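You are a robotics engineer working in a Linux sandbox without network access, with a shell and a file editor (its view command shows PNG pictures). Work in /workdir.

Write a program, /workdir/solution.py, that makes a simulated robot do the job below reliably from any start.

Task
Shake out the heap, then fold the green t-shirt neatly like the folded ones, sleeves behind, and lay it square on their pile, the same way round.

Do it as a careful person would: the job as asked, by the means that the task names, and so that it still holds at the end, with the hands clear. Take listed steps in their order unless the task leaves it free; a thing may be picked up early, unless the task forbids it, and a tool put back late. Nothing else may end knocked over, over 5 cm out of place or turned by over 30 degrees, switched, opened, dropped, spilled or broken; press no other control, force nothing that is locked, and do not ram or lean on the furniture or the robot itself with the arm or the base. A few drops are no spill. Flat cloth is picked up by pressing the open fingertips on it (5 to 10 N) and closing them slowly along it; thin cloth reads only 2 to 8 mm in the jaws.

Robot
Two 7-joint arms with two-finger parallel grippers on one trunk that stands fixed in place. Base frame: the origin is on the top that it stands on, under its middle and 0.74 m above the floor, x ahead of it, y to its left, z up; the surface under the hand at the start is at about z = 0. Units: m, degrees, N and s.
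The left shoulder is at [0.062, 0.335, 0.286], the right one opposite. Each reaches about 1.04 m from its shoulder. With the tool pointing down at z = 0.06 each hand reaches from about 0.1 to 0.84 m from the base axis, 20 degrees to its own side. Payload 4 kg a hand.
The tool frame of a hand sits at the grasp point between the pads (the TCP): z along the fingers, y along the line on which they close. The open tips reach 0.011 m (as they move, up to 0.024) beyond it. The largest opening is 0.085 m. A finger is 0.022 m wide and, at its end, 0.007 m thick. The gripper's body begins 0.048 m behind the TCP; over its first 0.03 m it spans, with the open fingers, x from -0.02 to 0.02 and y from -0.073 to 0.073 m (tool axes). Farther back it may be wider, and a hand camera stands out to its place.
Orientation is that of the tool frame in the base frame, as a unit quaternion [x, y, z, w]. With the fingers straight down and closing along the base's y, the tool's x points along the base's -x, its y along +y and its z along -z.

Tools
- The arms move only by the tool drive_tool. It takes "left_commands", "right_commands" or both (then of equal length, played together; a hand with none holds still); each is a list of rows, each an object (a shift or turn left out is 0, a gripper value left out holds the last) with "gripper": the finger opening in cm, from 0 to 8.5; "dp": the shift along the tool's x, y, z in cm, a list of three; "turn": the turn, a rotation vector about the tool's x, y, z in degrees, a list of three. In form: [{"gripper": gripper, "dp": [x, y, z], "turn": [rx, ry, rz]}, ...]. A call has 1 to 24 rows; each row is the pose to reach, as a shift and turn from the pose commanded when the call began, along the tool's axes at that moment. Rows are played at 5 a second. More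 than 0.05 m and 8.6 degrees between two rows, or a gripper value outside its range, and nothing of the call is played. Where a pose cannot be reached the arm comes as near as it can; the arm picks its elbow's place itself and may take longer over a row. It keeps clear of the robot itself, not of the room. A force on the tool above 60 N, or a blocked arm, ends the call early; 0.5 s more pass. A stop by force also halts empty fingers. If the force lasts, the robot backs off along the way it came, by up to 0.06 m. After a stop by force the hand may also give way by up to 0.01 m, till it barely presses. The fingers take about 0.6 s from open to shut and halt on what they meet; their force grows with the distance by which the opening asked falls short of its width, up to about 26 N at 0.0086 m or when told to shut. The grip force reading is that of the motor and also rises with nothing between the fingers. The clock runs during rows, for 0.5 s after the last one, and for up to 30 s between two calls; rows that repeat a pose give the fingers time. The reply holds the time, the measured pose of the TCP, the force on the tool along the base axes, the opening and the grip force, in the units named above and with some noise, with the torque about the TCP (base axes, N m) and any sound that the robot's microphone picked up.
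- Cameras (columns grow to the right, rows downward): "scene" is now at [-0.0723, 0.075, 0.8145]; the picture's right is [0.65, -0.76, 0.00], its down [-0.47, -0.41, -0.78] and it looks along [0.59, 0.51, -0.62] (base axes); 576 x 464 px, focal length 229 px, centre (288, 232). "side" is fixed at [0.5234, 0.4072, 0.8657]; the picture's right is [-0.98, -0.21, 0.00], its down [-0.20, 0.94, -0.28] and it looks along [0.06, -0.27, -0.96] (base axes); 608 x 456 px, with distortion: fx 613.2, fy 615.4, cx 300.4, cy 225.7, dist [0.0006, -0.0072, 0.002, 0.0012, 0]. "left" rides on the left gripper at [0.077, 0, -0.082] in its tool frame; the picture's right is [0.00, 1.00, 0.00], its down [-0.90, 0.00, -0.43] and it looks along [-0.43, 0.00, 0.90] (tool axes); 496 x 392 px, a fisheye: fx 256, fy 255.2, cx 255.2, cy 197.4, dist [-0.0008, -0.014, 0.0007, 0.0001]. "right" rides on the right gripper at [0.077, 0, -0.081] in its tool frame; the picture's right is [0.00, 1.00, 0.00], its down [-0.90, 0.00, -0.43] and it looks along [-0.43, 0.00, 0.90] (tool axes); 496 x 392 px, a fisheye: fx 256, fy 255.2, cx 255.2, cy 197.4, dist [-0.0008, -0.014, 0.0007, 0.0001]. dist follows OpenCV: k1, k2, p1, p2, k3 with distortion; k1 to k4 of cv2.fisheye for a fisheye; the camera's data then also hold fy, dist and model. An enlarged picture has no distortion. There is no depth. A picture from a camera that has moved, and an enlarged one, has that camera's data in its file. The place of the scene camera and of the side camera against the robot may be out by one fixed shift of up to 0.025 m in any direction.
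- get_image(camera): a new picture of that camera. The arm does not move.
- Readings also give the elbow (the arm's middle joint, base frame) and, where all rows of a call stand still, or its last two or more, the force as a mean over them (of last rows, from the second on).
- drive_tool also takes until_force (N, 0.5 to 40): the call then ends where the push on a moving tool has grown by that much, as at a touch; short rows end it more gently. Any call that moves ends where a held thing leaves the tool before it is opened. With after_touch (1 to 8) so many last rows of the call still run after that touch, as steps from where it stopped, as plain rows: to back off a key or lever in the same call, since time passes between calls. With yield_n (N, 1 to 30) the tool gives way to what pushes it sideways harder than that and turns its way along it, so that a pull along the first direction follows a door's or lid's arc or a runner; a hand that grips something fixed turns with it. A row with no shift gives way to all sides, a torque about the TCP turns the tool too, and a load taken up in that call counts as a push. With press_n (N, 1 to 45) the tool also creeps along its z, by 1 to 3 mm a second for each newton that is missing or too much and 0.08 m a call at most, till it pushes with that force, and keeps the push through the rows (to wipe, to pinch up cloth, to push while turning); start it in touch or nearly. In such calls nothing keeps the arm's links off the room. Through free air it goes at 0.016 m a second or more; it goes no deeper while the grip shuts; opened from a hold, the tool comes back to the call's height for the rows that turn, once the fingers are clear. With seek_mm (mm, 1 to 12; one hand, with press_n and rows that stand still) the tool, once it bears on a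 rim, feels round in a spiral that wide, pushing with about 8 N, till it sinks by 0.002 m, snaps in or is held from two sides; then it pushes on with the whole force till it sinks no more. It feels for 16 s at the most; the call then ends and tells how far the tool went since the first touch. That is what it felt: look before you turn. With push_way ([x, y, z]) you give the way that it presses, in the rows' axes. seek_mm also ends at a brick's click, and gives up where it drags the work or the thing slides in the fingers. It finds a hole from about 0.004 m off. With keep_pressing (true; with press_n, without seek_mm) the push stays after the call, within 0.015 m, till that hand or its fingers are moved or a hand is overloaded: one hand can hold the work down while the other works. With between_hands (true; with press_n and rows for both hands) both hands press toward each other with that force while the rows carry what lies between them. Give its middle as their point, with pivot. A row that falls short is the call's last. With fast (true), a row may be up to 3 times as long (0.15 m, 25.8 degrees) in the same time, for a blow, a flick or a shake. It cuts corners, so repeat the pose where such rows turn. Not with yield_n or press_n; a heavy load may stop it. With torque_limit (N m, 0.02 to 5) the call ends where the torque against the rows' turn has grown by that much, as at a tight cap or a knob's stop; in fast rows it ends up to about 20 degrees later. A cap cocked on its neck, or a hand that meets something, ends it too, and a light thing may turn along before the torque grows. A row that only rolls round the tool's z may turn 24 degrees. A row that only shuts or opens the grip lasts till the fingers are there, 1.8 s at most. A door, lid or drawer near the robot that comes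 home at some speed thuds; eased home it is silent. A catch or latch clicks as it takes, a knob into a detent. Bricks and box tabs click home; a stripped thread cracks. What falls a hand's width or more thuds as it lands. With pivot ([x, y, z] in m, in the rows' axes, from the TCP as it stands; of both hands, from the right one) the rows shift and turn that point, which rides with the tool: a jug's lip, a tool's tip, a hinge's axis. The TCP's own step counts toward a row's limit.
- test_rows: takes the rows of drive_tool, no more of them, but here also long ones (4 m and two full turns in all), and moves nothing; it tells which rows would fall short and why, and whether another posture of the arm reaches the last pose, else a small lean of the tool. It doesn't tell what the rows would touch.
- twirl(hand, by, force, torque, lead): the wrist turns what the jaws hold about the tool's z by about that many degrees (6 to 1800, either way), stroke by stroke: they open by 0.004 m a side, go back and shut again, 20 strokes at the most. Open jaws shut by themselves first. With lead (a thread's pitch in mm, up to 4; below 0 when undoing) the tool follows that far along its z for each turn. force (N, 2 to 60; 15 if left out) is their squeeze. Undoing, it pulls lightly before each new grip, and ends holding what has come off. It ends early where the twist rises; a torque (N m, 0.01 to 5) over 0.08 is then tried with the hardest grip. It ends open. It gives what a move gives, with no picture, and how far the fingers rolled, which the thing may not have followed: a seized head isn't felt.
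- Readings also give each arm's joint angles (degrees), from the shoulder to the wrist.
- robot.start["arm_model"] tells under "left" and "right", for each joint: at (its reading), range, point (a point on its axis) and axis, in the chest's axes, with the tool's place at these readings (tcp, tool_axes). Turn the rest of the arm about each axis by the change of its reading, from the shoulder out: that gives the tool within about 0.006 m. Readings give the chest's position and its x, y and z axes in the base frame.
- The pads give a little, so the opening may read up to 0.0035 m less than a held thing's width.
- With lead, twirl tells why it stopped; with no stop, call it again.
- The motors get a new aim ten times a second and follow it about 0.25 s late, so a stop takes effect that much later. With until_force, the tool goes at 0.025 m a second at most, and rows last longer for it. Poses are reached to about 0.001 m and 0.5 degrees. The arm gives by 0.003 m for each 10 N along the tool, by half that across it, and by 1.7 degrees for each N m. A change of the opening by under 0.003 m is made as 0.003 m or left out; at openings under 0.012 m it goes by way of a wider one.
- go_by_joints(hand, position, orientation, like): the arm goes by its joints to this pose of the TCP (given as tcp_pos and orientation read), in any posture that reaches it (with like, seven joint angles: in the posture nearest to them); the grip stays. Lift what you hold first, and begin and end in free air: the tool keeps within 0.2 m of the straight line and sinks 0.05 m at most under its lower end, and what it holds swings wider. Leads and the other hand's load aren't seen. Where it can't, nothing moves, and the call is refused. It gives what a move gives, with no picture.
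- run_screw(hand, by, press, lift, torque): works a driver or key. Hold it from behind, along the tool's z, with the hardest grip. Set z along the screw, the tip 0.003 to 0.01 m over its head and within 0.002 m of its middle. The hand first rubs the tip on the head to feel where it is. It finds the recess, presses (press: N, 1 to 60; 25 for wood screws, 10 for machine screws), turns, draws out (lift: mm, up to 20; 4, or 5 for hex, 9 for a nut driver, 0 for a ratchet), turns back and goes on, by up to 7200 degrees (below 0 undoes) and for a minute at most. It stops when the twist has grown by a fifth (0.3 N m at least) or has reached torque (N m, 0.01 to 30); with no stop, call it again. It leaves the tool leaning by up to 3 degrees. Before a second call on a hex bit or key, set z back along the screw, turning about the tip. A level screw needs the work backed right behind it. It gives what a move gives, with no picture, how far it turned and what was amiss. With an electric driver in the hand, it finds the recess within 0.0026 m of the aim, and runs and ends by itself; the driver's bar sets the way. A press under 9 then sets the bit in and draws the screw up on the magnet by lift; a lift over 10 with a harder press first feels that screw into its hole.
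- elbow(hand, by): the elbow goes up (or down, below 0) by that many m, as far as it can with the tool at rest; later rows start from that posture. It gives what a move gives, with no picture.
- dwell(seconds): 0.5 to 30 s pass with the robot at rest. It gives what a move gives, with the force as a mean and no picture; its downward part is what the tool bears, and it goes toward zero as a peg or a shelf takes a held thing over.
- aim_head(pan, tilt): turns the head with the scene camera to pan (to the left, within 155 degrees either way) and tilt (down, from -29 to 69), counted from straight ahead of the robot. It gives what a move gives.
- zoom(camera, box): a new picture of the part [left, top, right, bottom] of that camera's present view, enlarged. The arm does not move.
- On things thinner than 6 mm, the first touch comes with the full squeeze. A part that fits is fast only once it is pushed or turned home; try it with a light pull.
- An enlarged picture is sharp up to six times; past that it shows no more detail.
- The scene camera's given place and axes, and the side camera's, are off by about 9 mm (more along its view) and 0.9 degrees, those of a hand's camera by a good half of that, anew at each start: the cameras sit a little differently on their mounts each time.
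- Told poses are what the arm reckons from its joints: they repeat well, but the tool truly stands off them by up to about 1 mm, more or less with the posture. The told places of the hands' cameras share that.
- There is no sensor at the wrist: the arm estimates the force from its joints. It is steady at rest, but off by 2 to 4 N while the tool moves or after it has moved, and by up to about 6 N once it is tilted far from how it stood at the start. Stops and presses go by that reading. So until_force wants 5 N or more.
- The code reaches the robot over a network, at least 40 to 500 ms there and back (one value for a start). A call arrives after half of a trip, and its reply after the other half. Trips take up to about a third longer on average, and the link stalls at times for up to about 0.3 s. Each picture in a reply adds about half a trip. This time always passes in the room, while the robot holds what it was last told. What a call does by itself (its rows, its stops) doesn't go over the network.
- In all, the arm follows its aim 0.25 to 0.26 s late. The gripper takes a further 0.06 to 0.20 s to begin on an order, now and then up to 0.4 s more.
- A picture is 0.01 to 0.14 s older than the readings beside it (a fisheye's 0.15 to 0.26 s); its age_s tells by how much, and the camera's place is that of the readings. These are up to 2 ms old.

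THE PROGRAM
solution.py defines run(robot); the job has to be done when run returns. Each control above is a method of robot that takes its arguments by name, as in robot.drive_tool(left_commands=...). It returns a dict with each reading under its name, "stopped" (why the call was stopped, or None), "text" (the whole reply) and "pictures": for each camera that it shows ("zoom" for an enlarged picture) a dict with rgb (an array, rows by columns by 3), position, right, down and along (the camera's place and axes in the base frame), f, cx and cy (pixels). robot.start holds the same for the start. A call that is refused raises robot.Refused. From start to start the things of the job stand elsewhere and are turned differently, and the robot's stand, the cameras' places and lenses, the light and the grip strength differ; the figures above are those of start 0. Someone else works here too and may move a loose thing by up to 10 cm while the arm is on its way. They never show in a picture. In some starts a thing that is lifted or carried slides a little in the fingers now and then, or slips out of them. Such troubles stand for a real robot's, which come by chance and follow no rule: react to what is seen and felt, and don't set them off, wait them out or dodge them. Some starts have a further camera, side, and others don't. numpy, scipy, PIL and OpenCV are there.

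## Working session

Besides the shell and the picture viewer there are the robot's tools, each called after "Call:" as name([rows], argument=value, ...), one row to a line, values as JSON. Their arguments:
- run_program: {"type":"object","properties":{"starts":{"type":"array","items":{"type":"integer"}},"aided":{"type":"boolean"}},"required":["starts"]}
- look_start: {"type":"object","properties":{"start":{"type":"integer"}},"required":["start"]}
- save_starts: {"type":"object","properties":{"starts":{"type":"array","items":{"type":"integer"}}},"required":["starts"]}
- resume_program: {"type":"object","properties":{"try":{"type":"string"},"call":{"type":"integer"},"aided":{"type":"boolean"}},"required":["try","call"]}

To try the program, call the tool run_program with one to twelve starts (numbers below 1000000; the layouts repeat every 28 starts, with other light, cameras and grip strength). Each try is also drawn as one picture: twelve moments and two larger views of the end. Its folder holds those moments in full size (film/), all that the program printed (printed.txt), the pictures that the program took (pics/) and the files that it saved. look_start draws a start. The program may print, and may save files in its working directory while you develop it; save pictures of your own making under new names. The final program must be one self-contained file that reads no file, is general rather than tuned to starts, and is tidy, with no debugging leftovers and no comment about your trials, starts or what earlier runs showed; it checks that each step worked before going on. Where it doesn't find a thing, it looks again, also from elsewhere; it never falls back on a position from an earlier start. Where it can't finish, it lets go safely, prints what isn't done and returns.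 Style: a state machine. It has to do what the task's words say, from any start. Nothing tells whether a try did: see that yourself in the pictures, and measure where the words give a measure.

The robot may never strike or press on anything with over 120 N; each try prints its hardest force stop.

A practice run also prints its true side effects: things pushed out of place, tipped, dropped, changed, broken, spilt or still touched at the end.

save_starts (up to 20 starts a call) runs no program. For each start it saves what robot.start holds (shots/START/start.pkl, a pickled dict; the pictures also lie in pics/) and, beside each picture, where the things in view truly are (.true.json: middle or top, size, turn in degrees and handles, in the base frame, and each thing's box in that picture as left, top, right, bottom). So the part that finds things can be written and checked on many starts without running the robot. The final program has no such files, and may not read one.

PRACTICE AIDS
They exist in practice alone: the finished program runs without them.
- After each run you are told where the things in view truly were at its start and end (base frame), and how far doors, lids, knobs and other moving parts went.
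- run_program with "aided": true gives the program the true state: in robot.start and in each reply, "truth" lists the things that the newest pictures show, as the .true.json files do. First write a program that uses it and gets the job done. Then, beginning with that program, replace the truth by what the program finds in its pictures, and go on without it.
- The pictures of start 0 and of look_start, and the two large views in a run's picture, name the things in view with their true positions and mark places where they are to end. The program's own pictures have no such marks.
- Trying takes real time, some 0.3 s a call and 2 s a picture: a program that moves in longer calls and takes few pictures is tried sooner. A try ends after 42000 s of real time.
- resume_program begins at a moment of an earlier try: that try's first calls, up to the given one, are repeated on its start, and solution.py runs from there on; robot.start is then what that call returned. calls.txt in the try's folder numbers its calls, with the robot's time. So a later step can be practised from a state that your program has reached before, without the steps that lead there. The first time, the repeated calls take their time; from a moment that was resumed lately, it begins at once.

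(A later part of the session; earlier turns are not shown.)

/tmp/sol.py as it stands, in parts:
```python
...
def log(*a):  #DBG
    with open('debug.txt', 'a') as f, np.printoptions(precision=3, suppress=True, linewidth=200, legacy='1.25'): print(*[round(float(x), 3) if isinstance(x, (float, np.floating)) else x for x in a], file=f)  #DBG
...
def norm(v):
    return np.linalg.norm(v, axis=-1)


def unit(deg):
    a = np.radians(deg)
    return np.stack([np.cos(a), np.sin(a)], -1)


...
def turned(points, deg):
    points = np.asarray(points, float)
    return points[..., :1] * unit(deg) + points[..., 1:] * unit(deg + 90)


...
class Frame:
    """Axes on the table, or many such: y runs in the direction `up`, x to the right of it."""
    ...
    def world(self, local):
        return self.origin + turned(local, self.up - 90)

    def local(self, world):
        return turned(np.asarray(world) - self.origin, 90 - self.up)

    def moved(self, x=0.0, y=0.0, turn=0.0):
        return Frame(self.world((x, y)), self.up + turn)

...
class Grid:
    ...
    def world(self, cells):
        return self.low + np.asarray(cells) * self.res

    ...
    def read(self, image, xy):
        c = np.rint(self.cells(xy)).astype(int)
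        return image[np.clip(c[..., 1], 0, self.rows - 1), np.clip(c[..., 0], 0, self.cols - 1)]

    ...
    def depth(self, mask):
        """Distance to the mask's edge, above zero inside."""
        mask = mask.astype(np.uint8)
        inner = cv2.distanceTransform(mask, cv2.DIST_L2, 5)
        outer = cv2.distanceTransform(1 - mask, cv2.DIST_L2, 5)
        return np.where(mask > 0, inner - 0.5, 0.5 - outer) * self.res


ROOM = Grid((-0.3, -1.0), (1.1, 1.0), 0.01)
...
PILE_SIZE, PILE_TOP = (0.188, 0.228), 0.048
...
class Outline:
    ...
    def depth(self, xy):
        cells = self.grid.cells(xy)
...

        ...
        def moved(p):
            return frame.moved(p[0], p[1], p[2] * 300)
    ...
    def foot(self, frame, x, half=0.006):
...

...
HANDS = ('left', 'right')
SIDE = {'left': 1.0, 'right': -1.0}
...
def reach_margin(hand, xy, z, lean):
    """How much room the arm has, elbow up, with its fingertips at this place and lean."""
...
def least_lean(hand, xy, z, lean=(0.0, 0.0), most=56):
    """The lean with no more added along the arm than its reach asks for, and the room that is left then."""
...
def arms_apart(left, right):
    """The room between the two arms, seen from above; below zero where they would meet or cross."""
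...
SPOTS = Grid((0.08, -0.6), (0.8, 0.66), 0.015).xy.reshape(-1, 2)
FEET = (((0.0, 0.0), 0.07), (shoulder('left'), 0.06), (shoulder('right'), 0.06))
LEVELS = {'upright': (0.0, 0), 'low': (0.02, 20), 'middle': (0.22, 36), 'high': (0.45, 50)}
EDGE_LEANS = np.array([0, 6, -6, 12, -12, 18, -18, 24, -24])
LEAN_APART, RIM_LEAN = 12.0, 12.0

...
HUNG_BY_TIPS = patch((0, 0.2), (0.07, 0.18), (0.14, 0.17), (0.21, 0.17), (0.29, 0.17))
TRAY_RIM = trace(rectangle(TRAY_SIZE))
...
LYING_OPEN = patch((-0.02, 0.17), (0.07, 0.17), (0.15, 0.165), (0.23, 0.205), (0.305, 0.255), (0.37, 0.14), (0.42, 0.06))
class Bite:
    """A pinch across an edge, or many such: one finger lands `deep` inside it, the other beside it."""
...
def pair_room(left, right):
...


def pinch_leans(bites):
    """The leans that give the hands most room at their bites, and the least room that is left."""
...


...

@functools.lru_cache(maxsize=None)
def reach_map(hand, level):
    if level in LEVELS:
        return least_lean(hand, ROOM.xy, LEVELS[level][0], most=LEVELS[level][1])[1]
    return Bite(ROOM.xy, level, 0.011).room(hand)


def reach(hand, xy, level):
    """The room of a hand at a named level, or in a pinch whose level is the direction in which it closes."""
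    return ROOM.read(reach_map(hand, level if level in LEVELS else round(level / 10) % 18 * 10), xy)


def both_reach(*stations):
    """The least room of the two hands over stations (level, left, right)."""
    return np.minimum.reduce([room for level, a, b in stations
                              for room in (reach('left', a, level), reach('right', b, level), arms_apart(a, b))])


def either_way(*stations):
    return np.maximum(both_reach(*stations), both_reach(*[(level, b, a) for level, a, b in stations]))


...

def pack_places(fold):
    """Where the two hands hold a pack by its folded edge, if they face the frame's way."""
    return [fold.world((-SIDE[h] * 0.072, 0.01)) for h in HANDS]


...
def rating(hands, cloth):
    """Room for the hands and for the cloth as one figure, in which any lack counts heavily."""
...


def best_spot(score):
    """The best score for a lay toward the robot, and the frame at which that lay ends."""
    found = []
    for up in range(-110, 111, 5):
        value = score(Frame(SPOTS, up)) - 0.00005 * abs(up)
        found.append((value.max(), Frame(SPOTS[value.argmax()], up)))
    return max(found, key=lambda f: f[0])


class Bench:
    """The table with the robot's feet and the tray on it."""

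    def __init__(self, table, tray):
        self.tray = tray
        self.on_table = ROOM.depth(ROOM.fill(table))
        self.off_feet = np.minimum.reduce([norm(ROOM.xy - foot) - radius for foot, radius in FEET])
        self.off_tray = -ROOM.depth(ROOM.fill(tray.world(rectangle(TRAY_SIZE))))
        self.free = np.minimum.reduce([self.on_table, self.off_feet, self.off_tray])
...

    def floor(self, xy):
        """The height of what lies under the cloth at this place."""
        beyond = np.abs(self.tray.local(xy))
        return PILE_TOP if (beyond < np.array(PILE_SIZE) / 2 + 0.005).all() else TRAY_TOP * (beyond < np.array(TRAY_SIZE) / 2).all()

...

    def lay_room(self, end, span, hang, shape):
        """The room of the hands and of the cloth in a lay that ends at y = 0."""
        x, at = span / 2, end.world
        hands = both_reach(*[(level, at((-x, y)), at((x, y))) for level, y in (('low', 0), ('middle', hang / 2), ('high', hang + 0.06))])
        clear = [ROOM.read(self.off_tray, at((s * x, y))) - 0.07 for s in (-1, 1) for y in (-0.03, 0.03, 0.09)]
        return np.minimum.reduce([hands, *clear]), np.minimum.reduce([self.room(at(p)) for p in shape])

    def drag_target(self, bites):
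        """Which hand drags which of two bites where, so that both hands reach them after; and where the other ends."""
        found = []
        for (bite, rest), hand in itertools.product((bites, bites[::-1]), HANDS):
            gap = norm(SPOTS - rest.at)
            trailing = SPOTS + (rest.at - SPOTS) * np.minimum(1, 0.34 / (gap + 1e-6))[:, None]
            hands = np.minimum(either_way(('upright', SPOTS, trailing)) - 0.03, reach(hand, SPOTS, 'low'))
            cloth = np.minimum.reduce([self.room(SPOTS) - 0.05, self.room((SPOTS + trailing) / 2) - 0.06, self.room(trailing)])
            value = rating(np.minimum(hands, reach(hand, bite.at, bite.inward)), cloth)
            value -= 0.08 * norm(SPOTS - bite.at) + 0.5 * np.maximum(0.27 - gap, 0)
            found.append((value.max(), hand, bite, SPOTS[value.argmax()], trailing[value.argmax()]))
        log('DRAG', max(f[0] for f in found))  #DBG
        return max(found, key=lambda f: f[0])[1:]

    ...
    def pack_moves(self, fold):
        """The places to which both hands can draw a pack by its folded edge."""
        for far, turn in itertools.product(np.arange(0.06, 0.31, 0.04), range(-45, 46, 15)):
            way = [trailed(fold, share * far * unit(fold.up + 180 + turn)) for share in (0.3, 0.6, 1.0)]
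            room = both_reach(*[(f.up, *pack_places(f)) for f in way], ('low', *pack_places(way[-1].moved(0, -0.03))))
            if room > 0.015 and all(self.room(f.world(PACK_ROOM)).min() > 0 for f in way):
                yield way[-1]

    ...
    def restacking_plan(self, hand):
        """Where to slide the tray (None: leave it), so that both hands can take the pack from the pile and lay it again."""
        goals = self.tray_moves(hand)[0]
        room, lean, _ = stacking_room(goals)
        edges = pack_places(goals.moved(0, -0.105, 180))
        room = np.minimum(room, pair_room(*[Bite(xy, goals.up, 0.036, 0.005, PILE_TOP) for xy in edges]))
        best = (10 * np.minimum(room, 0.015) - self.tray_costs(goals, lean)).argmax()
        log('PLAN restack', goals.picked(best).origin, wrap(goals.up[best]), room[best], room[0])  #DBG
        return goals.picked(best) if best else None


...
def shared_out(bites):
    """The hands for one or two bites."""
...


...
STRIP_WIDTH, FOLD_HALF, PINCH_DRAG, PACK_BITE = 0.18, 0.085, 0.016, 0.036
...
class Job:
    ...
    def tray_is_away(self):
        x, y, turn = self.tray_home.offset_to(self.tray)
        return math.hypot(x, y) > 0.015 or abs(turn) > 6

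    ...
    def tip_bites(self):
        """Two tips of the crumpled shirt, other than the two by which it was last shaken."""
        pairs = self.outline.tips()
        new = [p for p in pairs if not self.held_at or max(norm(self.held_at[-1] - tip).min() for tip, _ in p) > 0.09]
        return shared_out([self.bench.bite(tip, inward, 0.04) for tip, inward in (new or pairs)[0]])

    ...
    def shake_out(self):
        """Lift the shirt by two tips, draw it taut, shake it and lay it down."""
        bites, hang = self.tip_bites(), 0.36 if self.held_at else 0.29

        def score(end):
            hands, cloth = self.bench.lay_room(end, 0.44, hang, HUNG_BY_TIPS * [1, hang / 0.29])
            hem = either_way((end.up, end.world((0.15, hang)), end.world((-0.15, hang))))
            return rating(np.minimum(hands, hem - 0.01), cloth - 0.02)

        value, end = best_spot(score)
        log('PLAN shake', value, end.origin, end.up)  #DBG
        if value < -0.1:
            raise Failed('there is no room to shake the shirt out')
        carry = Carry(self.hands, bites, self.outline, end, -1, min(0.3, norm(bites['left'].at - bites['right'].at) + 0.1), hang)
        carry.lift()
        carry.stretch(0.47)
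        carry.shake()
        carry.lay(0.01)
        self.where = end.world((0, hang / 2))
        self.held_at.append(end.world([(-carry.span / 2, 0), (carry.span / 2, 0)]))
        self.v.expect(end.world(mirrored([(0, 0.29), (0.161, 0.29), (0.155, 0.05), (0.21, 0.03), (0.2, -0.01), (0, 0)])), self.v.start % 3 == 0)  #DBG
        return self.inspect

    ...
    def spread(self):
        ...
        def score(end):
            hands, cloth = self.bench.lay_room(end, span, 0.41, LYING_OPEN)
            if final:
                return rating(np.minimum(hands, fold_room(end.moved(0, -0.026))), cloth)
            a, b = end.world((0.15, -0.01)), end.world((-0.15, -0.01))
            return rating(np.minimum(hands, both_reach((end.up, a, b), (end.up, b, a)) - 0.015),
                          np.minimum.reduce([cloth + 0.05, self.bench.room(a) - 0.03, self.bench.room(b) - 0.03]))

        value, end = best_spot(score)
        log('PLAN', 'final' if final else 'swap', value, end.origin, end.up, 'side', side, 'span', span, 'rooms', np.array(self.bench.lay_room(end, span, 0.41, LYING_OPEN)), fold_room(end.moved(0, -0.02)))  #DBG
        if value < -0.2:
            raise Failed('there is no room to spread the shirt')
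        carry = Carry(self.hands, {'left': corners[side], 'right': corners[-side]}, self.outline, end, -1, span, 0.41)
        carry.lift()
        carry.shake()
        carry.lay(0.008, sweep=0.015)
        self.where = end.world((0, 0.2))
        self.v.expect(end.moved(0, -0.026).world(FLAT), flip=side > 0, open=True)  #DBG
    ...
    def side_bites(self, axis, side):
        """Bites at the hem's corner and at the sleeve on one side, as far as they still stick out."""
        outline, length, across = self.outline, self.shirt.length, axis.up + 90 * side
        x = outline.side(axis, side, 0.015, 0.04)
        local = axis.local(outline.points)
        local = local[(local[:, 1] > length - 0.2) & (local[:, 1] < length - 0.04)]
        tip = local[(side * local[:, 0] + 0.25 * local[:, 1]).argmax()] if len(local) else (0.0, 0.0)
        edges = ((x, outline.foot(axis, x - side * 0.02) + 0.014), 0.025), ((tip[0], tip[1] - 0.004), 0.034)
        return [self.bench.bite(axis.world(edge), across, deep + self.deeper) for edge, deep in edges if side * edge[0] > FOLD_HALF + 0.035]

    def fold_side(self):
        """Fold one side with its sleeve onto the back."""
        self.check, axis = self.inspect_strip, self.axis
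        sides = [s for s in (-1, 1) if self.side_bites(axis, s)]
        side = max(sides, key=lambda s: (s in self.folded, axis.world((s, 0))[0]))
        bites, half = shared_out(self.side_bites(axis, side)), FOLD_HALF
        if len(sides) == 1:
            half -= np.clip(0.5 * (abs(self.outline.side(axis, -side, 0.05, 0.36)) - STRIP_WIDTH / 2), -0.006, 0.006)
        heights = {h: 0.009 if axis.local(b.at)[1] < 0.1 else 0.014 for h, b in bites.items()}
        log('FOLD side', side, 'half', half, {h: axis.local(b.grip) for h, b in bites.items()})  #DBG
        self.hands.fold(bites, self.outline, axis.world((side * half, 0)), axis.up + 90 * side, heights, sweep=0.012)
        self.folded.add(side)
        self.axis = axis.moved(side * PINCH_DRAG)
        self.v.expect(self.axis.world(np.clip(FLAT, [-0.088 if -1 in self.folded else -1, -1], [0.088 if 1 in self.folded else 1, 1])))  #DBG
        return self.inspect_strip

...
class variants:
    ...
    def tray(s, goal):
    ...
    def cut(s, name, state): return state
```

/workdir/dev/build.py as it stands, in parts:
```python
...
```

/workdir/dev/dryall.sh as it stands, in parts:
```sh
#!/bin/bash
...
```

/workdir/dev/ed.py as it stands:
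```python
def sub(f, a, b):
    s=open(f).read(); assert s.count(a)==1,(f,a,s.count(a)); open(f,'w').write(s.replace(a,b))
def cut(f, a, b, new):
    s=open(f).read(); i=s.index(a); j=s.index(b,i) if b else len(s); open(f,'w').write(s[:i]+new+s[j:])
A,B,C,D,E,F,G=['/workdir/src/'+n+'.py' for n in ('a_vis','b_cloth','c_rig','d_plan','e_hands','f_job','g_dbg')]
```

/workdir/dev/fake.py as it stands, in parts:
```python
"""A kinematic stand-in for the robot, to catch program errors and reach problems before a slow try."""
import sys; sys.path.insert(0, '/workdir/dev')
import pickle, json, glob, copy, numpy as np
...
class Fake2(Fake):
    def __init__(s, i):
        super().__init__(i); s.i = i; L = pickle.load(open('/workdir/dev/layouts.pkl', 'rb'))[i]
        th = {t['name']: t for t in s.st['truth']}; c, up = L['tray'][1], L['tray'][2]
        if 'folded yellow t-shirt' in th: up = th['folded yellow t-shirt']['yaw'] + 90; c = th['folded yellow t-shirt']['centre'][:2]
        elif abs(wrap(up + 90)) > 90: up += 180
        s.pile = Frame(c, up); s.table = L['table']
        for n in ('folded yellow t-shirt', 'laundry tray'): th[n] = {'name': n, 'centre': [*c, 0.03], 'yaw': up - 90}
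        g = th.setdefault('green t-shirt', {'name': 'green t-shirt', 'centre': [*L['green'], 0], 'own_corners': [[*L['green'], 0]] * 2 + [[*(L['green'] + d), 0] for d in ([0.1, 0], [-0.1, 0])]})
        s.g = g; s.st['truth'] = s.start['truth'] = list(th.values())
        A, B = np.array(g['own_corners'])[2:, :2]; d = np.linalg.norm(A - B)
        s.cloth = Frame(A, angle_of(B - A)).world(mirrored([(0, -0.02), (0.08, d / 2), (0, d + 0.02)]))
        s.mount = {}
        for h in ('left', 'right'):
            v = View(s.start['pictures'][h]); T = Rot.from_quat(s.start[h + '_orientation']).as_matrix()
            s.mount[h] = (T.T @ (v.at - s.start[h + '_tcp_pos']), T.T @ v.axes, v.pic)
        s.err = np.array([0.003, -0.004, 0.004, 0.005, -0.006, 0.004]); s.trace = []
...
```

```bash
cd /workdir && grep -E "^(STATE|TRAY|FAILED|GLANCE)" /tmp/dry/11/debug.txt | tail -12; cat > /tmp/e.py <<'E'
import sys; sys.path.insert(0,'/workdir/dev')
from ed import *
cut(D,"@functools.lru_cache","def both_reach",'''@functools.lru_cache(maxsize=None)
def reach_map(hand, level):
    return least_lean(hand, ROOM.xy, LEVELS[level][0], most=LEVELS[level][1])[1]


def reach(hand, xy, level):
    return ROOM.read(reach_map(hand, level), xy)


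''')
cut(D,"def either_way","def pack_places",'''def edge_rooms(foot, half, thick=0.0, floor=0.0):
    """The room of two hands at the edge along the frame's x axis: with the left one on its left, and on its right."""
    bites = [Bite(foot.world((s * half, 0)), foot.up, 0.03, thick, floor) for s in (-1, 1)]
    return np.array([pair_room(*bites), pair_room(*bites[::-1])])


def fold_room(hem):
    """The room of the hands in all the folds of a shirt that lies open."""
    rooms = [edge_rooms(hem.moved(0, y), PACK_HALF, 0.003)[0] for y in (0, 0.18)]
    rooms.append(both_reach(('low', *pack_places(hem.moved(0, 0.38)))))
    for s in (-1, 1):
        bites = [Bite(hem.world((s * x, y)), hem.up + 90 * s, 0.03) for x, y in ((0.16, 0.015), (0.24, 0.325))]
        ends = hem.world((s * 0.03, 0.015)), hem.world((-s * 0.06, 0.32))
        rooms.append(np.maximum(*[np.minimum(pair_room(*bites[::way]), both_reach(('low', *ends[::way]))) for way in (1, -1)]))
    return np.minimum.reduce(rooms)


''')
sub(D,"fold.world((-SIDE[h] * 0.072, 0.01))","fold.world((-SIDE[h] * PACK_HALF, 0.01))")
sub(D,"LEAN_APART, RIM_LEAN = 12.0, 12.0","LEAN_APART, RIM_LEAN, PACK_HALF = 12.0, 12.0, 0.071\nBITE_SHIFTS = sorted(itertools.product(np.arange(18) * 0.005, np.arange(-4, 5) * 0.01), key=norm)")
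cut(D,"def best_spot","class Bench",'''def best_spot(lay_room, next_room):
    """The best rating for a lay toward the robot and the step after it, and the frame at which that lay ends."""
    found = []
    for up in range(-110, 111, 5):
        hands, cloth = lay_room(Frame(SPOTS, up))
        few = np.argsort(-rating(hands, cloth))[:200]
        value = rating(np.minimum(hands[few], next_room(Frame(SPOTS[few], up))), cloth[few]) - 0.00005 * abs(up)
        found.append((value.max(), Frame(SPOTS[few[value.argmax()]], up)))
    return max(found, key=lambda f: f[0])


''')
cut(D,"    def floor(self, xy)","    def lay_room",'''    def on_pile(self, xy):
        return (np.abs(self.tray.local(xy)) < np.array(PILE_SIZE) / 2 + 0.005).all()

    def bite(self, outline, edge, inward, deep, thick=0.0):
        """A bite at this edge, moved onto the cloth where the fingers would take the tray's rim with it."""
        for shift in BITE_SHIFTS:
            place = edge + turned(shift, inward)
            bite = Bite(place, inward, deep, thick, PILE_TOP * self.on_pile(place + deep * unit(inward)))
            jaws = self.tray.local(bite.at + np.linspace(-0.5, 0.5, 9)[:, None] * bite.opening * unit(inward))
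            clear = bite.floor or norm(jaws[:, None] - TRAY_RIM).min() > 0.025
            if clear and (not any(shift) or outline.depth(bite.grip[None]) > 0.011):
                break
        any(shift) and log('BITE shifted', *shift)  #DBG
        return bite

''')
sub(D,"""            hands = np.minimum(either_way(('upright', SPOTS, trailing)) - 0.03, reach(hand, SPOTS, 'low'))""","""            after = np.maximum(both_reach(('upright', SPOTS, trailing)), both_reach(('upright', trailing, SPOTS)))
            hands = np.minimum(after - 0.03, reach(hand, SPOTS, 'low'))""")
sub(D,"reach(hand, bite.at, bite.inward)","bite.room(hand)")
sub(D,"""            room = both_reach(*[(f.up, *pack_places(f)) for f in way], ('low', *pack_places(way[-1].moved(0, -0.03))))
            if room > 0.015 and""","""            room = min(*[edge_rooms(f, PACK_HALF, 0.005)[0] for f in way], both_reach(('low', *pack_places(way[-1].moved(0, -0.03)))))
            if room > 0.012 and""")
sub(D,"""        edges = pack_places(goals.moved(0, -0.105, 180))
        room = np.minimum(room, pair_room(*[Bite(xy, goals.up, 0.036, 0.005, PILE_TOP) for xy in edges]))
""","""        room = np.minimum(room, edge_rooms(goals.moved(0, -PILE_SIZE[1] / 2), PACK_HALF, 0.005, PILE_TOP)[1])
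""")
s=open(F).read().replace("self.bench.bite(","self.bench.bite(self.outline, "); open(F,'w').write(s)
cut(F,"        def score(end):\n            hands, cloth = self.bench.lay_room(end, 0.44","        log('PLAN shake'","""        value, end = best_spot(lambda f: self.bench.lay_room(f, 0.44, hang, HUNG_BY_TIPS * [1, hang / 0.29], -0.02),
                               lambda f: edge_rooms(f.moved(0, hang, 180), 0.15).max(0) - 0.01)
""")
sub(F,"0.36 if self.held_at else 0.29\n\n","0.36 if self.held_at else 0.29\n")
cut(F,"\n        def score(end):\n            hands, cloth = self.bench.lay_room(end, span","        log('PLAN', 'final'","""        if final:
            value, end = best_spot(lambda f: self.bench.lay_room(f, span, 0.41, LYING_OPEN), lambda f: fold_room(f.moved(0, -0.026)))
        else:
            value, end = best_spot(lambda f: self.bench.lay_room(f, span, 0.41, LYING_OPEN, 0.05),
                                   lambda f: edge_rooms(f.moved(0, -0.026), 0.147).min(0) - 0.01)
""")
sub(F,"fold_room(end.moved(0, -0.02)))  #DBG","fold_room(end.moved(0, -0.026)), edge_rooms(end.moved(0, -0.026), 0.147))  #DBG")
cut(D,"    def lay_room","    def drag_target",'''    def lay_room(self, end, span, hang, shape, slack=0.0):
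        """The room of the hands and of the cloth in a lay that ends at y = 0; `slack` adds to that of its body."""
        x, at = span / 2, end.world
        hands = both_reach(*[(level, at((-x, y)), at((x, y))) for level, y in (('low', 0), ('middle', hang / 2), ('high', hang + 0.06))])
        clear = [ROOM.read(self.off_tray, at((s * x, y))) - 0.07 for s in (-1, 1) for y in (-0.03, 0.03, 0.09)]
        cloth = [self.room(at(p)) + slack for p in shape] + [self.room(at((s * x, -0.02))) - 0.02 for s in (-1, 1)]
        return np.minimum.reduce([hands, *clear]), np.minimum.reduce(cloth)

''')
E
python3 /tmp/e.py && python3 dev/build.py /tmp/sol.py && time dev/dryall.sh '^(PLAN (f|sw|sh)|FAILED|!!!|BITE|STATE start_over)' 0 7 22 16 27 18 20 23 21 15 | uniq | cut -c1-150
```

```text
STATE put_away 452.8
TRAY call 210 1.0 [0.351 0.636] 128.4
STATE return_tray 457.9
STATE put_away 480.6
TRAY call 221 1.0 [0.351 0.636] 128.4
STATE return_tray 485.7
STATE put_away 508.4
TRAY call 232 1.0 [0.351 0.636] 128.4
STATE return_tray 513.5
STATE put_away 536.2
TRAY call 243 1.0 [0.351 0.636] 128.4
STATE return_tray 541.3
1619 lines
== start 0
The shirt lies folded on the pile.
clock 424.0 {'survey': 1, 'fetch': 1, 'shake_out': 1, 'spread': 3, 'fold_side': 2, 'fold_hem': 1, 'draw_pack': 1, 'fetch_tray': 1, 'stack': 1, 'return
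cpu 33.0 
BITE shifted 0.005 0.0
PLAN shake 0.075 [0.2  0.09] -10.0
PLAN final 0.071 [ 0.23  -0.015] 30.0 side 1 span 0.3 rooms [0.04  0.031] 0.026 [ 0.033 -0.105]
PLAN swap 0.068 [0.32  0.135] -65.0 side -1 span 0.3 rooms [ 0.021 -0.017] 0.006 [0.04  0.029]
PLAN final 0.071 [ 0.23  -0.015] 30.0 side 1 span 0.301 rooms [0.04  0.031] 0.026 [ 0.033 -0.105]
== start 22
fold_side: the cloth is out of reach
Not done: the shirt is not folded and not on the pile.
clock 363.9 {'survey': 1, 'shake_out': 3, 'spread': 3, 'fold_side': 15}
cpu 23.6 ('!!! REACH', 22, ('left', [0.058, 0.227, 0.066], 0.203))
PLAN shake 0.057 [0.305 0.255] -45.0
PLAN final -0.015 [ 0.26 -0.03] 60.0 side 1 span 0.3 rooms [ 0.011 -0.005] 0.004 [0.003 0.003]
BITE shifted 0.0 -0.02
FAILED fold_side the cloth is out of reach
BITE shifted 0.0 -0.02
FAILED fold_side the cloth is out of reach
BITE shifted 0.0 -0.02
FAILED fold_side the cloth is out of reach
BITE shifted 0.0 -0.02
FAILED fold_side the cloth is out of reach
STATE start_over 145.5
PLAN shake -0.041 [0.095 0.   ] 25.0
PLAN final -0.015 [ 0.26 -0.03] 60.0 side 1 span 0.3 rooms [ 0.011 -0.005] 0.004 [0.003 0.003]
BITE shifted 0.0 -0.02
FAILED fold_side the cloth is out of reach
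BITE shifted 0.0 -0.02
FAILED fold_side the cloth is out of reach
BITE shifted 0.0 -0.02
FAILED fold_side the cloth is out of reach
BITE shifted 0.0 -0.02
FAILED fold_side the cloth is out of reach
STATE start_over 252.7
PLAN shake -0.041 [0.095 0.   ] 25.0
PLAN final -0.015 [ 0.26 -0.03] 60.0 side 1 span 0.3 rooms [ 0.011 -0.005] 0.004 [0.003 0.003]
BITE shifted 0.0 -0.02
FAILED fold_side the cloth is out of reach
BITE shifted 0.0 -0.02
FAILED fold_side the cloth is out of reach
BITE shifted 0.0 -0.02
FAILED fold_side the cloth is out of reach
BITE shifted 0.0 -0.02
== start 27
The shirt lies folded on the pile.
clock 418.0 {'survey': 1, 'shake_out': 1, 'spread': 3, 'fold_side': 2, 'fold_hem': 1, 'draw_pack': 1, 'fetch_tray': 1, 'stack': 1, 'return_tray': 1}
cpu 36.2 
BITE shifted 0.005 0.0
PLAN shake 0.061 [ 0.155 -0.045] 15.0
PLAN final 0.021 [0.23 0.18] -60.0 side 1 span 0.3 rooms [0.013 0.003] 0.01 [ 0.028 -0.014]
PLAN swap 0.035 [0.26 0.12] -70.0 side -1 span 0.3 rooms [ 0.003 -0.017] -0.023 [0.019 0.016]
PLAN final 0.021 [0.23 0.18] -60.0 side 1 span 0.3 rooms [0.01  0.003] 0.01 [ 0.028 -0.014]
== start 20
The shirt lies folded on the pile.
clock 340.3 {'survey': 1, 'fetch': 1, 'shake_out': 1, 'spread': 1, 'fold_side': 2, 'fold_hem': 1, 'draw_pack': 1, 'fetch_tray': 1, 'stack': 1, 'return
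cpu 24.8 
PLAN shake 0.058 [0.335 0.27 ] -55.0
PLAN final 0.044 [ 0.26  -0.015] 55.0 side 1 span 0.3 rooms [0.02  0.009] 0.018 [0.017 0.   ]
BITE shifted 0.0 -0.01
== start 21
The shirt lies folded on the pile.
clock 358.1 {'survey': 1, 'shake_out': 1, 'spread': 3, 'fold_side': 2, 'fold_hem': 1, 'fetch_tray': 1, 'stack': 1, 'return_tray': 1}
cpu 25.4 ('!!! REACH', 8, ('right', [0.072, -0.101, 0.072], 0.239))
PLAN shake 0.044 [ 0.305 -0.255] 55.0
PLAN final 0.021 [ 0.2  -0.03] -35.0 side 1 span 0.299 rooms [0.017 0.005] 0.008 [ 0.018 -0.076]
PLAN swap -0.009 [ 0.215 -0.045] -60.0 side -1 span 0.301 rooms [-0.003 -0.025] 0.011 [0.006 0.006]
PLAN final 0.021 [ 0.2  -0.03] -35.0 side 1 span 0.299 rooms [0.017 0.005] 0.008 [ 0.018 -0.076]
!!! APART -0.013 [0.08, -0.1, 0.02] [0.33, 0.05, 0.02] STATE spread 148.3
BITE shifted 0.015 0.01
== start 7
!!! J7 left [-10.445043204318445, 25, 0, 85, 0, 70, -173.15495679568158]
Not done: the tray may not be back in its place.
clock 539.0 {'survey': 1, 'shake_out': 1, 'spread': 1, 'fold_side': 2, 'fold_hem': 1, 'draw_pack': 1, 'fetch_tray': 1, 'stack': 1, 'return_tray': 9}
cpu 32.4 
PLAN shake 0.057 [ 0.23  -0.165] 0.0
PLAN final 0.037 [ 0.185 -0.015] -35.0 side 1 span 0.298 rooms [0.014 0.015] 0.011 [ 0.02  -0.059]
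BITE shifted 0.005 0.0
== start 16
The shirt lies folded on the pile.
clock 350.9 {'survey': 1, 'shake_out': 1, 'spread': 2, 'fold_side': 2, 'fold_hem': 1, 'draw_pack': 1, 'fetch_tray': 1, 'stack': 1, 'return_tray': 1}
cpu 24.7 
PLAN shake 0.046 [0.155 0.045] -15.0
PLAN final -0.027 [0.23 0.18] -60.0 side 1 span 0.3 rooms [ 0.013 -0.011] 0.01 [ 0.028 -0.014]
PLAN final -0.027 [0.23 0.18] -60.0 side -1 span 0.299 rooms [ 0.013 -0.011] 0.01 [ 0.028 -0.014]
== start 18
The shirt lies folded on the pile.
clock 359.2 {'survey': 1, 'shake_out': 1, 'spread': 3, 'fold_side': 2, 'fold_hem': 1, 'fetch_tray': 1, 'stack': 1, 'return_tray': 1}
cpu 24.8 ('!!! REACH', 4, ('right', [0.0, -0.139, 0.044], 0.237))
BITE shifted 0.005 0.0
PLAN shake 0.016 [ 0.26  -0.255] 60.0
PLAN final -0.011 [ 0.185 -0.03 ] -35.0 side 1 span 0.298 rooms [ 0.015 -0.005] 0.005 [ 0.018 -0.069]
PLAN swap -0.017 [ 0.14  -0.195] 60.0 side -1 span 0.301 rooms [-0.005 -0.025] -0.03 [0.011 0.007]
PLAN final -0.011 [ 0.185 -0.03 ] -35.0 side 1 span 0.3 rooms [ 0.015 -0.005] 0.005 [ 0.018 -0.069]
BITE shifted 0.015 0.01
== start 23
The shirt lies folded on the pile.
clock 335.9 {'survey': 1, 'fetch': 1, 'shake_out': 1, 'spread': 1, 'fold_side': 2, 'fold_hem': 1, 'draw_pack': 1, 'fetch_tray': 1, 'stack': 1, 'return
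cpu 23.8 
PLAN shake 0.069 [0.32 0.21] -50.0
PLAN final 0.04 [ 0.275 -0.045] 55.0 side 1 span 0.299 rooms [0.028 0.005] 0.018 [ 0.022 -0.008]
BITE shifted 0.0 -0.01
== start 15
The shirt lies folded on the pile.
clock 383.5 {'survey': 1, 'shake_out': 1, 'spread': 2, 'fold_side': 2, 'fold_hem': 1, 'draw_pack': 1, 'fetch_tray': 1, 'stack': 1, 'return_tray': 1}
cpu 31.0 
PLAN shake 0.071 [0.305 0.255] -45.0
PLAN final 0.047 [0.26 0.  ] 60.0 side 1 span 0.3 rooms [0.009 0.031] 0.011 [0.013 0.002]
PLAN final 0.047 [0.26 0.  ] 60.0 side 1 span 0.299 rooms [0.009 0.031] 0.011 [0.013 0.002]
!!! APART -0.028 [0.38, -0.09, 0.04] [0.12, 0.05, 0.04] STATE spread 129.9
real	2m23.531s
user	4m27.768s
sys	0m9.705s
```

```bash
cd /workdir && cat > /tmp/e.py <<'E'
import sys; sys.path.insert(0,'/workdir/dev')
from ed import *
sub(D,"LEVELS = {'upright': (0.0, 0), 'low': (0.02, 20), 'middle': (0.22, 36), 'high': (0.45, 50)}\n","")
sub(D,"LEAN_APART, RIM_LEAN, PACK_HALF = 12.0, 12.0, 0.071","LEAN_APART, RIM_LEAN, PACK_HALF, LOW = 12.0, 12.0, 0.071, 0.02")
cut(D,"@functools.lru_cache","def edge_rooms",'''@functools.lru_cache(maxsize=None)
def reach_map(hand, z):
    """The room of a hand that carries cloth at this height; the higher it is, the more it may lean."""
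    return least_lean(hand, ROOM.xy, z, most=1 + 2 * round(9 + 35 * z))[1]


def both_reach(z, left, right):
    rooms = [ROOM.read(reach_map(h, z), xy) for h, xy in zip(HANDS, (left, right))]
    return np.minimum.reduce([*rooms, arms_apart(left, right)])


''')
sub(D,"both_reach(('low', *pack_places(hem.moved(0, 0.38))))","both_reach(LOW, *pack_places(hem.moved(0, 0.38)))")
sub(D,"both_reach(('low', *ends[::way]))","both_reach(LOW, *ends[::way])")
sub(D,"both_reach(('low', *pack_places(way[-1].moved(0, -0.03))))","both_reach(LOW, *pack_places(way[-1].moved(0, -0.03)))")
sub(D,"hands = both_reach(*[(level, at((-x, y)), at((x, y))) for level, y in (('low', 0), ('middle', hang / 2), ('high', hang + 0.06))])","hands = [both_reach(z, at((-x, y)), at((x, y))) for y, z in ((0, LOW), (hang / 2, hang / 2), (hang + 0.06, hang + 0.04))]")
sub(D,"np.minimum.reduce([hands, *clear]), np.minimum.reduce(cloth)","np.minimum.reduce(hands + clear), np.minimum.reduce(cloth)")
sub(D,"""            after = np.maximum(both_reach(('upright', SPOTS, trailing)), both_reach(('upright', trailing, SPOTS)))
            hands = np.minimum(after - 0.03, reach(hand, SPOTS, 'low'))""","""            after = [np.minimum.reduce([reach_margin('left', a, 0.0, np.zeros(2)), reach_margin('right', b, 0.0, np.zeros(2)), arms_apart(a, b)])
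                     for a, b in ((SPOTS, trailing), (trailing, SPOTS))]
            hands = np.minimum(np.maximum(*after) - 0.03, ROOM.read(reach_map(hand, LOW), SPOTS))""")
sub(F,"lambda f: edge_rooms(f.moved(0, hang, 180), 0.15).max(0) - 0.01)","lambda f: np.maximum(edge_rooms(f.moved(0, hang, 180), 0.15).max(0) - 0.01, 0))")
sub(F,"""        return math.hypot(x, y) > 0.015 or abs(turn) > 6""","""        return max(math.hypot(x, y) / 0.012, abs(turn) / 5) > min(1 + self.tries['return_tray'], 3)""")
cut(F,"        edges = ((x, outline.foot(axis, x - side * 0.02)","    def fold_side",'''        bites = []
        if side * x > FOLD_HALF + 0.035:
            corner = axis.world((x, outline.foot(axis, x - side * 0.02) + 0.014))
            bites.append(self.bench.bite(outline, corner, across, 0.025 + self.deeper))
        if side * tip[0] > FOLD_HALF + 0.035:
            sleeves = [self.bench.bite(outline, axis.world((tip[0] - side * inset, tip[1] - 0.004)), across, 0.034 + self.deeper)
                       for inset in (0.0, 0.015, 0.03, 0.045)]
            bites.append(max(sleeves, key=lambda b: min(pinch_leans(shared_out([*bites, b]))[1], 0.002)))
        return bites

''')
E
python3 /tmp/e.py && python3 dev/build.py /tmp/sol.py && time dev/dryall.sh '^(PLAN (f|sw|sh)|FAILED|!!!|BITE|STATE start_over|ready)' 7 22 16 18 | uniq | cut -c1-150
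cat > /tmp/s.py <<'E'
import sys; sys.path.insert(0,'/workdir/dev')
from new import *
import pickle
LAY = pickle.load(open('/workdir/dev/layouts.pkl', 'rb'))
for i in range(28):
    L=LAY[i]; b=Bench(L['table'],Frame(L['tray'][1],L['tray'][2])); hang=0.36
    v,e=best_spot(lambda f: b.lay_room(f, 0.44, hang, HUNG_BY_TIPS * [1, hang / 0.29], -0.02), lambda f: np.maximum(edge_rooms(f.moved(0, hang, 180), 0.15).max(0) - 0.01, 0))
    print(i,'%.3f'%v,np.round(b.lay_room(e, 0.44, hang, HUNG_BY_TIPS * [1, hang / 0.29], -0.02),3),end=' | ')
E
python3 /tmp/s.py
```

```text
1622 lines
== start 7
!!! J7 left [-10.445043204318445, 25, 0, 85, 0, 70, -173.15495679568158]
Not done: the tray may not be back in its place.
clock 539.0 {'survey': 1, 'shake_out': 1, 'spread': 1, 'fold_side': 2, 'fold_hem': 1, 'draw_pack': 1, 'fetch_tray': 1, 'stack': 1, 'return_tray': 9}
cpu 38.1 
PLAN shake 0.057 [ 0.23  -0.165] 0.0
PLAN final 0.037 [ 0.185 -0.015] -35.0 side 1 span 0.298 rooms [0.014 0.015] 0.011 [ 0.02  -0.059]
BITE shifted 0.005 0.0
ready True room 0.02 0.01
BITE shifted 0.005 0.0
== start 16
The shirt lies folded on the pile.
clock 350.9 {'survey': 1, 'shake_out': 1, 'spread': 2, 'fold_side': 2, 'fold_hem': 1, 'draw_pack': 1, 'fetch_tray': 1, 'stack': 1, 'return_tray': 1}
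cpu 28.2 
PLAN shake 0.046 [0.155 0.045] -15.0
PLAN final -0.027 [0.23 0.18] -60.0 side 1 span 0.3 rooms [ 0.013 -0.011] 0.01 [ 0.028 -0.014]
ready True room -0.005 0.008
PLAN final -0.027 [0.23 0.18] -60.0 side -1 span 0.299 rooms [ 0.013 -0.011] 0.01 [ 0.028 -0.014]
ready True room -0.005 0.008
== start 22
The shirt lies folded on the pile.
clock 319.2 {'survey': 1, 'shake_out': 1, 'spread': 1, 'fold_side': 2, 'fold_hem': 1, 'draw_pack': 1, 'fetch_tray': 1, 'stack': 1, 'return_tray': 1}
cpu 25.0 
PLAN shake 0.057 [0.305 0.255] -45.0
PLAN final -0.015 [ 0.26 -0.03] 60.0 side 1 span 0.3 rooms [ 0.011 -0.005] 0.004 [0.003 0.003]
BITE shifted 0.0 -0.02
ready True room -0.001 0.001
BITE shifted 0.0 -0.02
BITE shifted 0.005 -0.01
BITE shifted 0.0 -0.02
BITE shifted 0.005 -0.01
BITE shifted 0.0 -0.02
BITE shifted 0.005 -0.01
== start 18
The shirt lies folded on the pile.
clock 359.4 {'survey': 1, 'shake_out': 1, 'spread': 3, 'fold_side': 2, 'fold_hem': 1, 'fetch_tray': 1, 'stack': 1, 'return_tray': 1}
cpu 27.6 ('!!! REACH', 4, ('right', [0.0, -0.139, 0.044], 0.237))
BITE shifted 0.005 0.0
PLAN shake 0.033 [ 0.26 -0.24] 60.0
PLAN final -0.011 [ 0.185 -0.03 ] -35.0 side 1 span 0.298 rooms [ 0.015 -0.005] 0.005 [ 0.018 -0.069]
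PLAN swap -0.017 [ 0.14  -0.195] 60.0 side -1 span 0.301 rooms [-0.005 -0.025] -0.03 [0.011 0.007]
PLAN final -0.011 [ 0.185 -0.03 ] -35.0 side 1 span 0.299 rooms [ 0.015 -0.005] 0.005 [ 0.018 -0.069]
BITE shifted 0.015 0.01
BITE shifted 0.005 0.0
ready True room 0.005 0.006
BITE shifted 0.015 0.01
BITE shifted 0.005 0.0
BITE shifted 0.015 0.01
BITE shifted 0.005 0.0
0 0.074 [0.032 0.059] | 1 0.058 [0.025 0.017] | 2 0.041 [0.008 0.025] | 3 0.066 [0.017 0.039] | 4 0.065 [0.023 0.025] | 5 0.033 [0.009 0.017] | 6 0.061 [0.025 0.019] | 7 0.047 [0.029 0.005] | 8 0.057 [0.025 0.015] | 9 0.053 [0.021 0.011] | 10 0.072 [0.029 0.031] | 11 0.034 [0.001 0.03 ] | 12 0.066 [0.025 0.025] | 13 0.065 [0.017 0.031] | 14 0.021 [0.001 0.017] | 15 0.034 [0.009 0.017] | 16 -0.030 [-0.004  0.002] | 17 0.074 [0.037 0.095] | 18 0.027 [0.011 0.005] | 19 0.066 [0.017 0.039] | 20 0.013 [0.006 0.003] | 21 0.057 [0.029 0.015] | 22 -0.013 [ 0.001 -0.003] | 23 0.037 [0.017 0.003] | 24 0.073 [0.025 0.039] | 25 0.058 [0.014 0.029] | 26 0.041 [0.008 0.025] | 27 0.007 [0.002 0.003] | 
real	1m6.817s
user	1m53.758s
sys	0m4.776s
```

```bash
cd /workdir && grep -E "^(STATE|TRAY|FAILED|GLANCE|PILE|RESULT|PLAN stack)" /tmp/dry/7/debug.txt | tail -42 | head -28 | cut -c1-170
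```

```text
PILE 0.995 [  -0.      -0.    -179.721]
PLAN stack 0.126 pack None tray None room 0.021 0.074 12.0
STATE stack 261.6
GLANCE call 136 1.0 [ 0.002 -0.001] 0.4
STATE inspect_stack 283.4
TRAY call 142 1.0 [0.47 0.12] 163.2
PILE 0.0 None
RESULT 7 lay 1 err [ 0.    -0.001  0.362] size 0.18 0.223 stray 0.003 neck 0.0 mark 2.2 beyond [0.005 0.004] shapely True call 142
STATE put_away 292.5
STATE return_tray 292.5
STATE put_away 311.5
TRAY call 152 1.0 [0.55  0.201] 93.6
PILE 0.0 None
STATE return_tray 316.6
STATE put_away 339.3
TRAY call 163 1.0 [0.55  0.201] 93.6
PILE 0.0 None
STATE return_tray 344.4
STATE put_away 367.1
TRAY call 174 1.0 [0.55  0.201] 93.6
PILE 0.0 None
STATE return_tray 372.2
STATE put_away 394.9
TRAY call 185 1.0 [0.55  0.201] 93.6
PILE 0.0 None
STATE return_tray 400.0
STATE put_away 422.7
TRAY call 196 1.0 [0.55  0.201] 93.6
```

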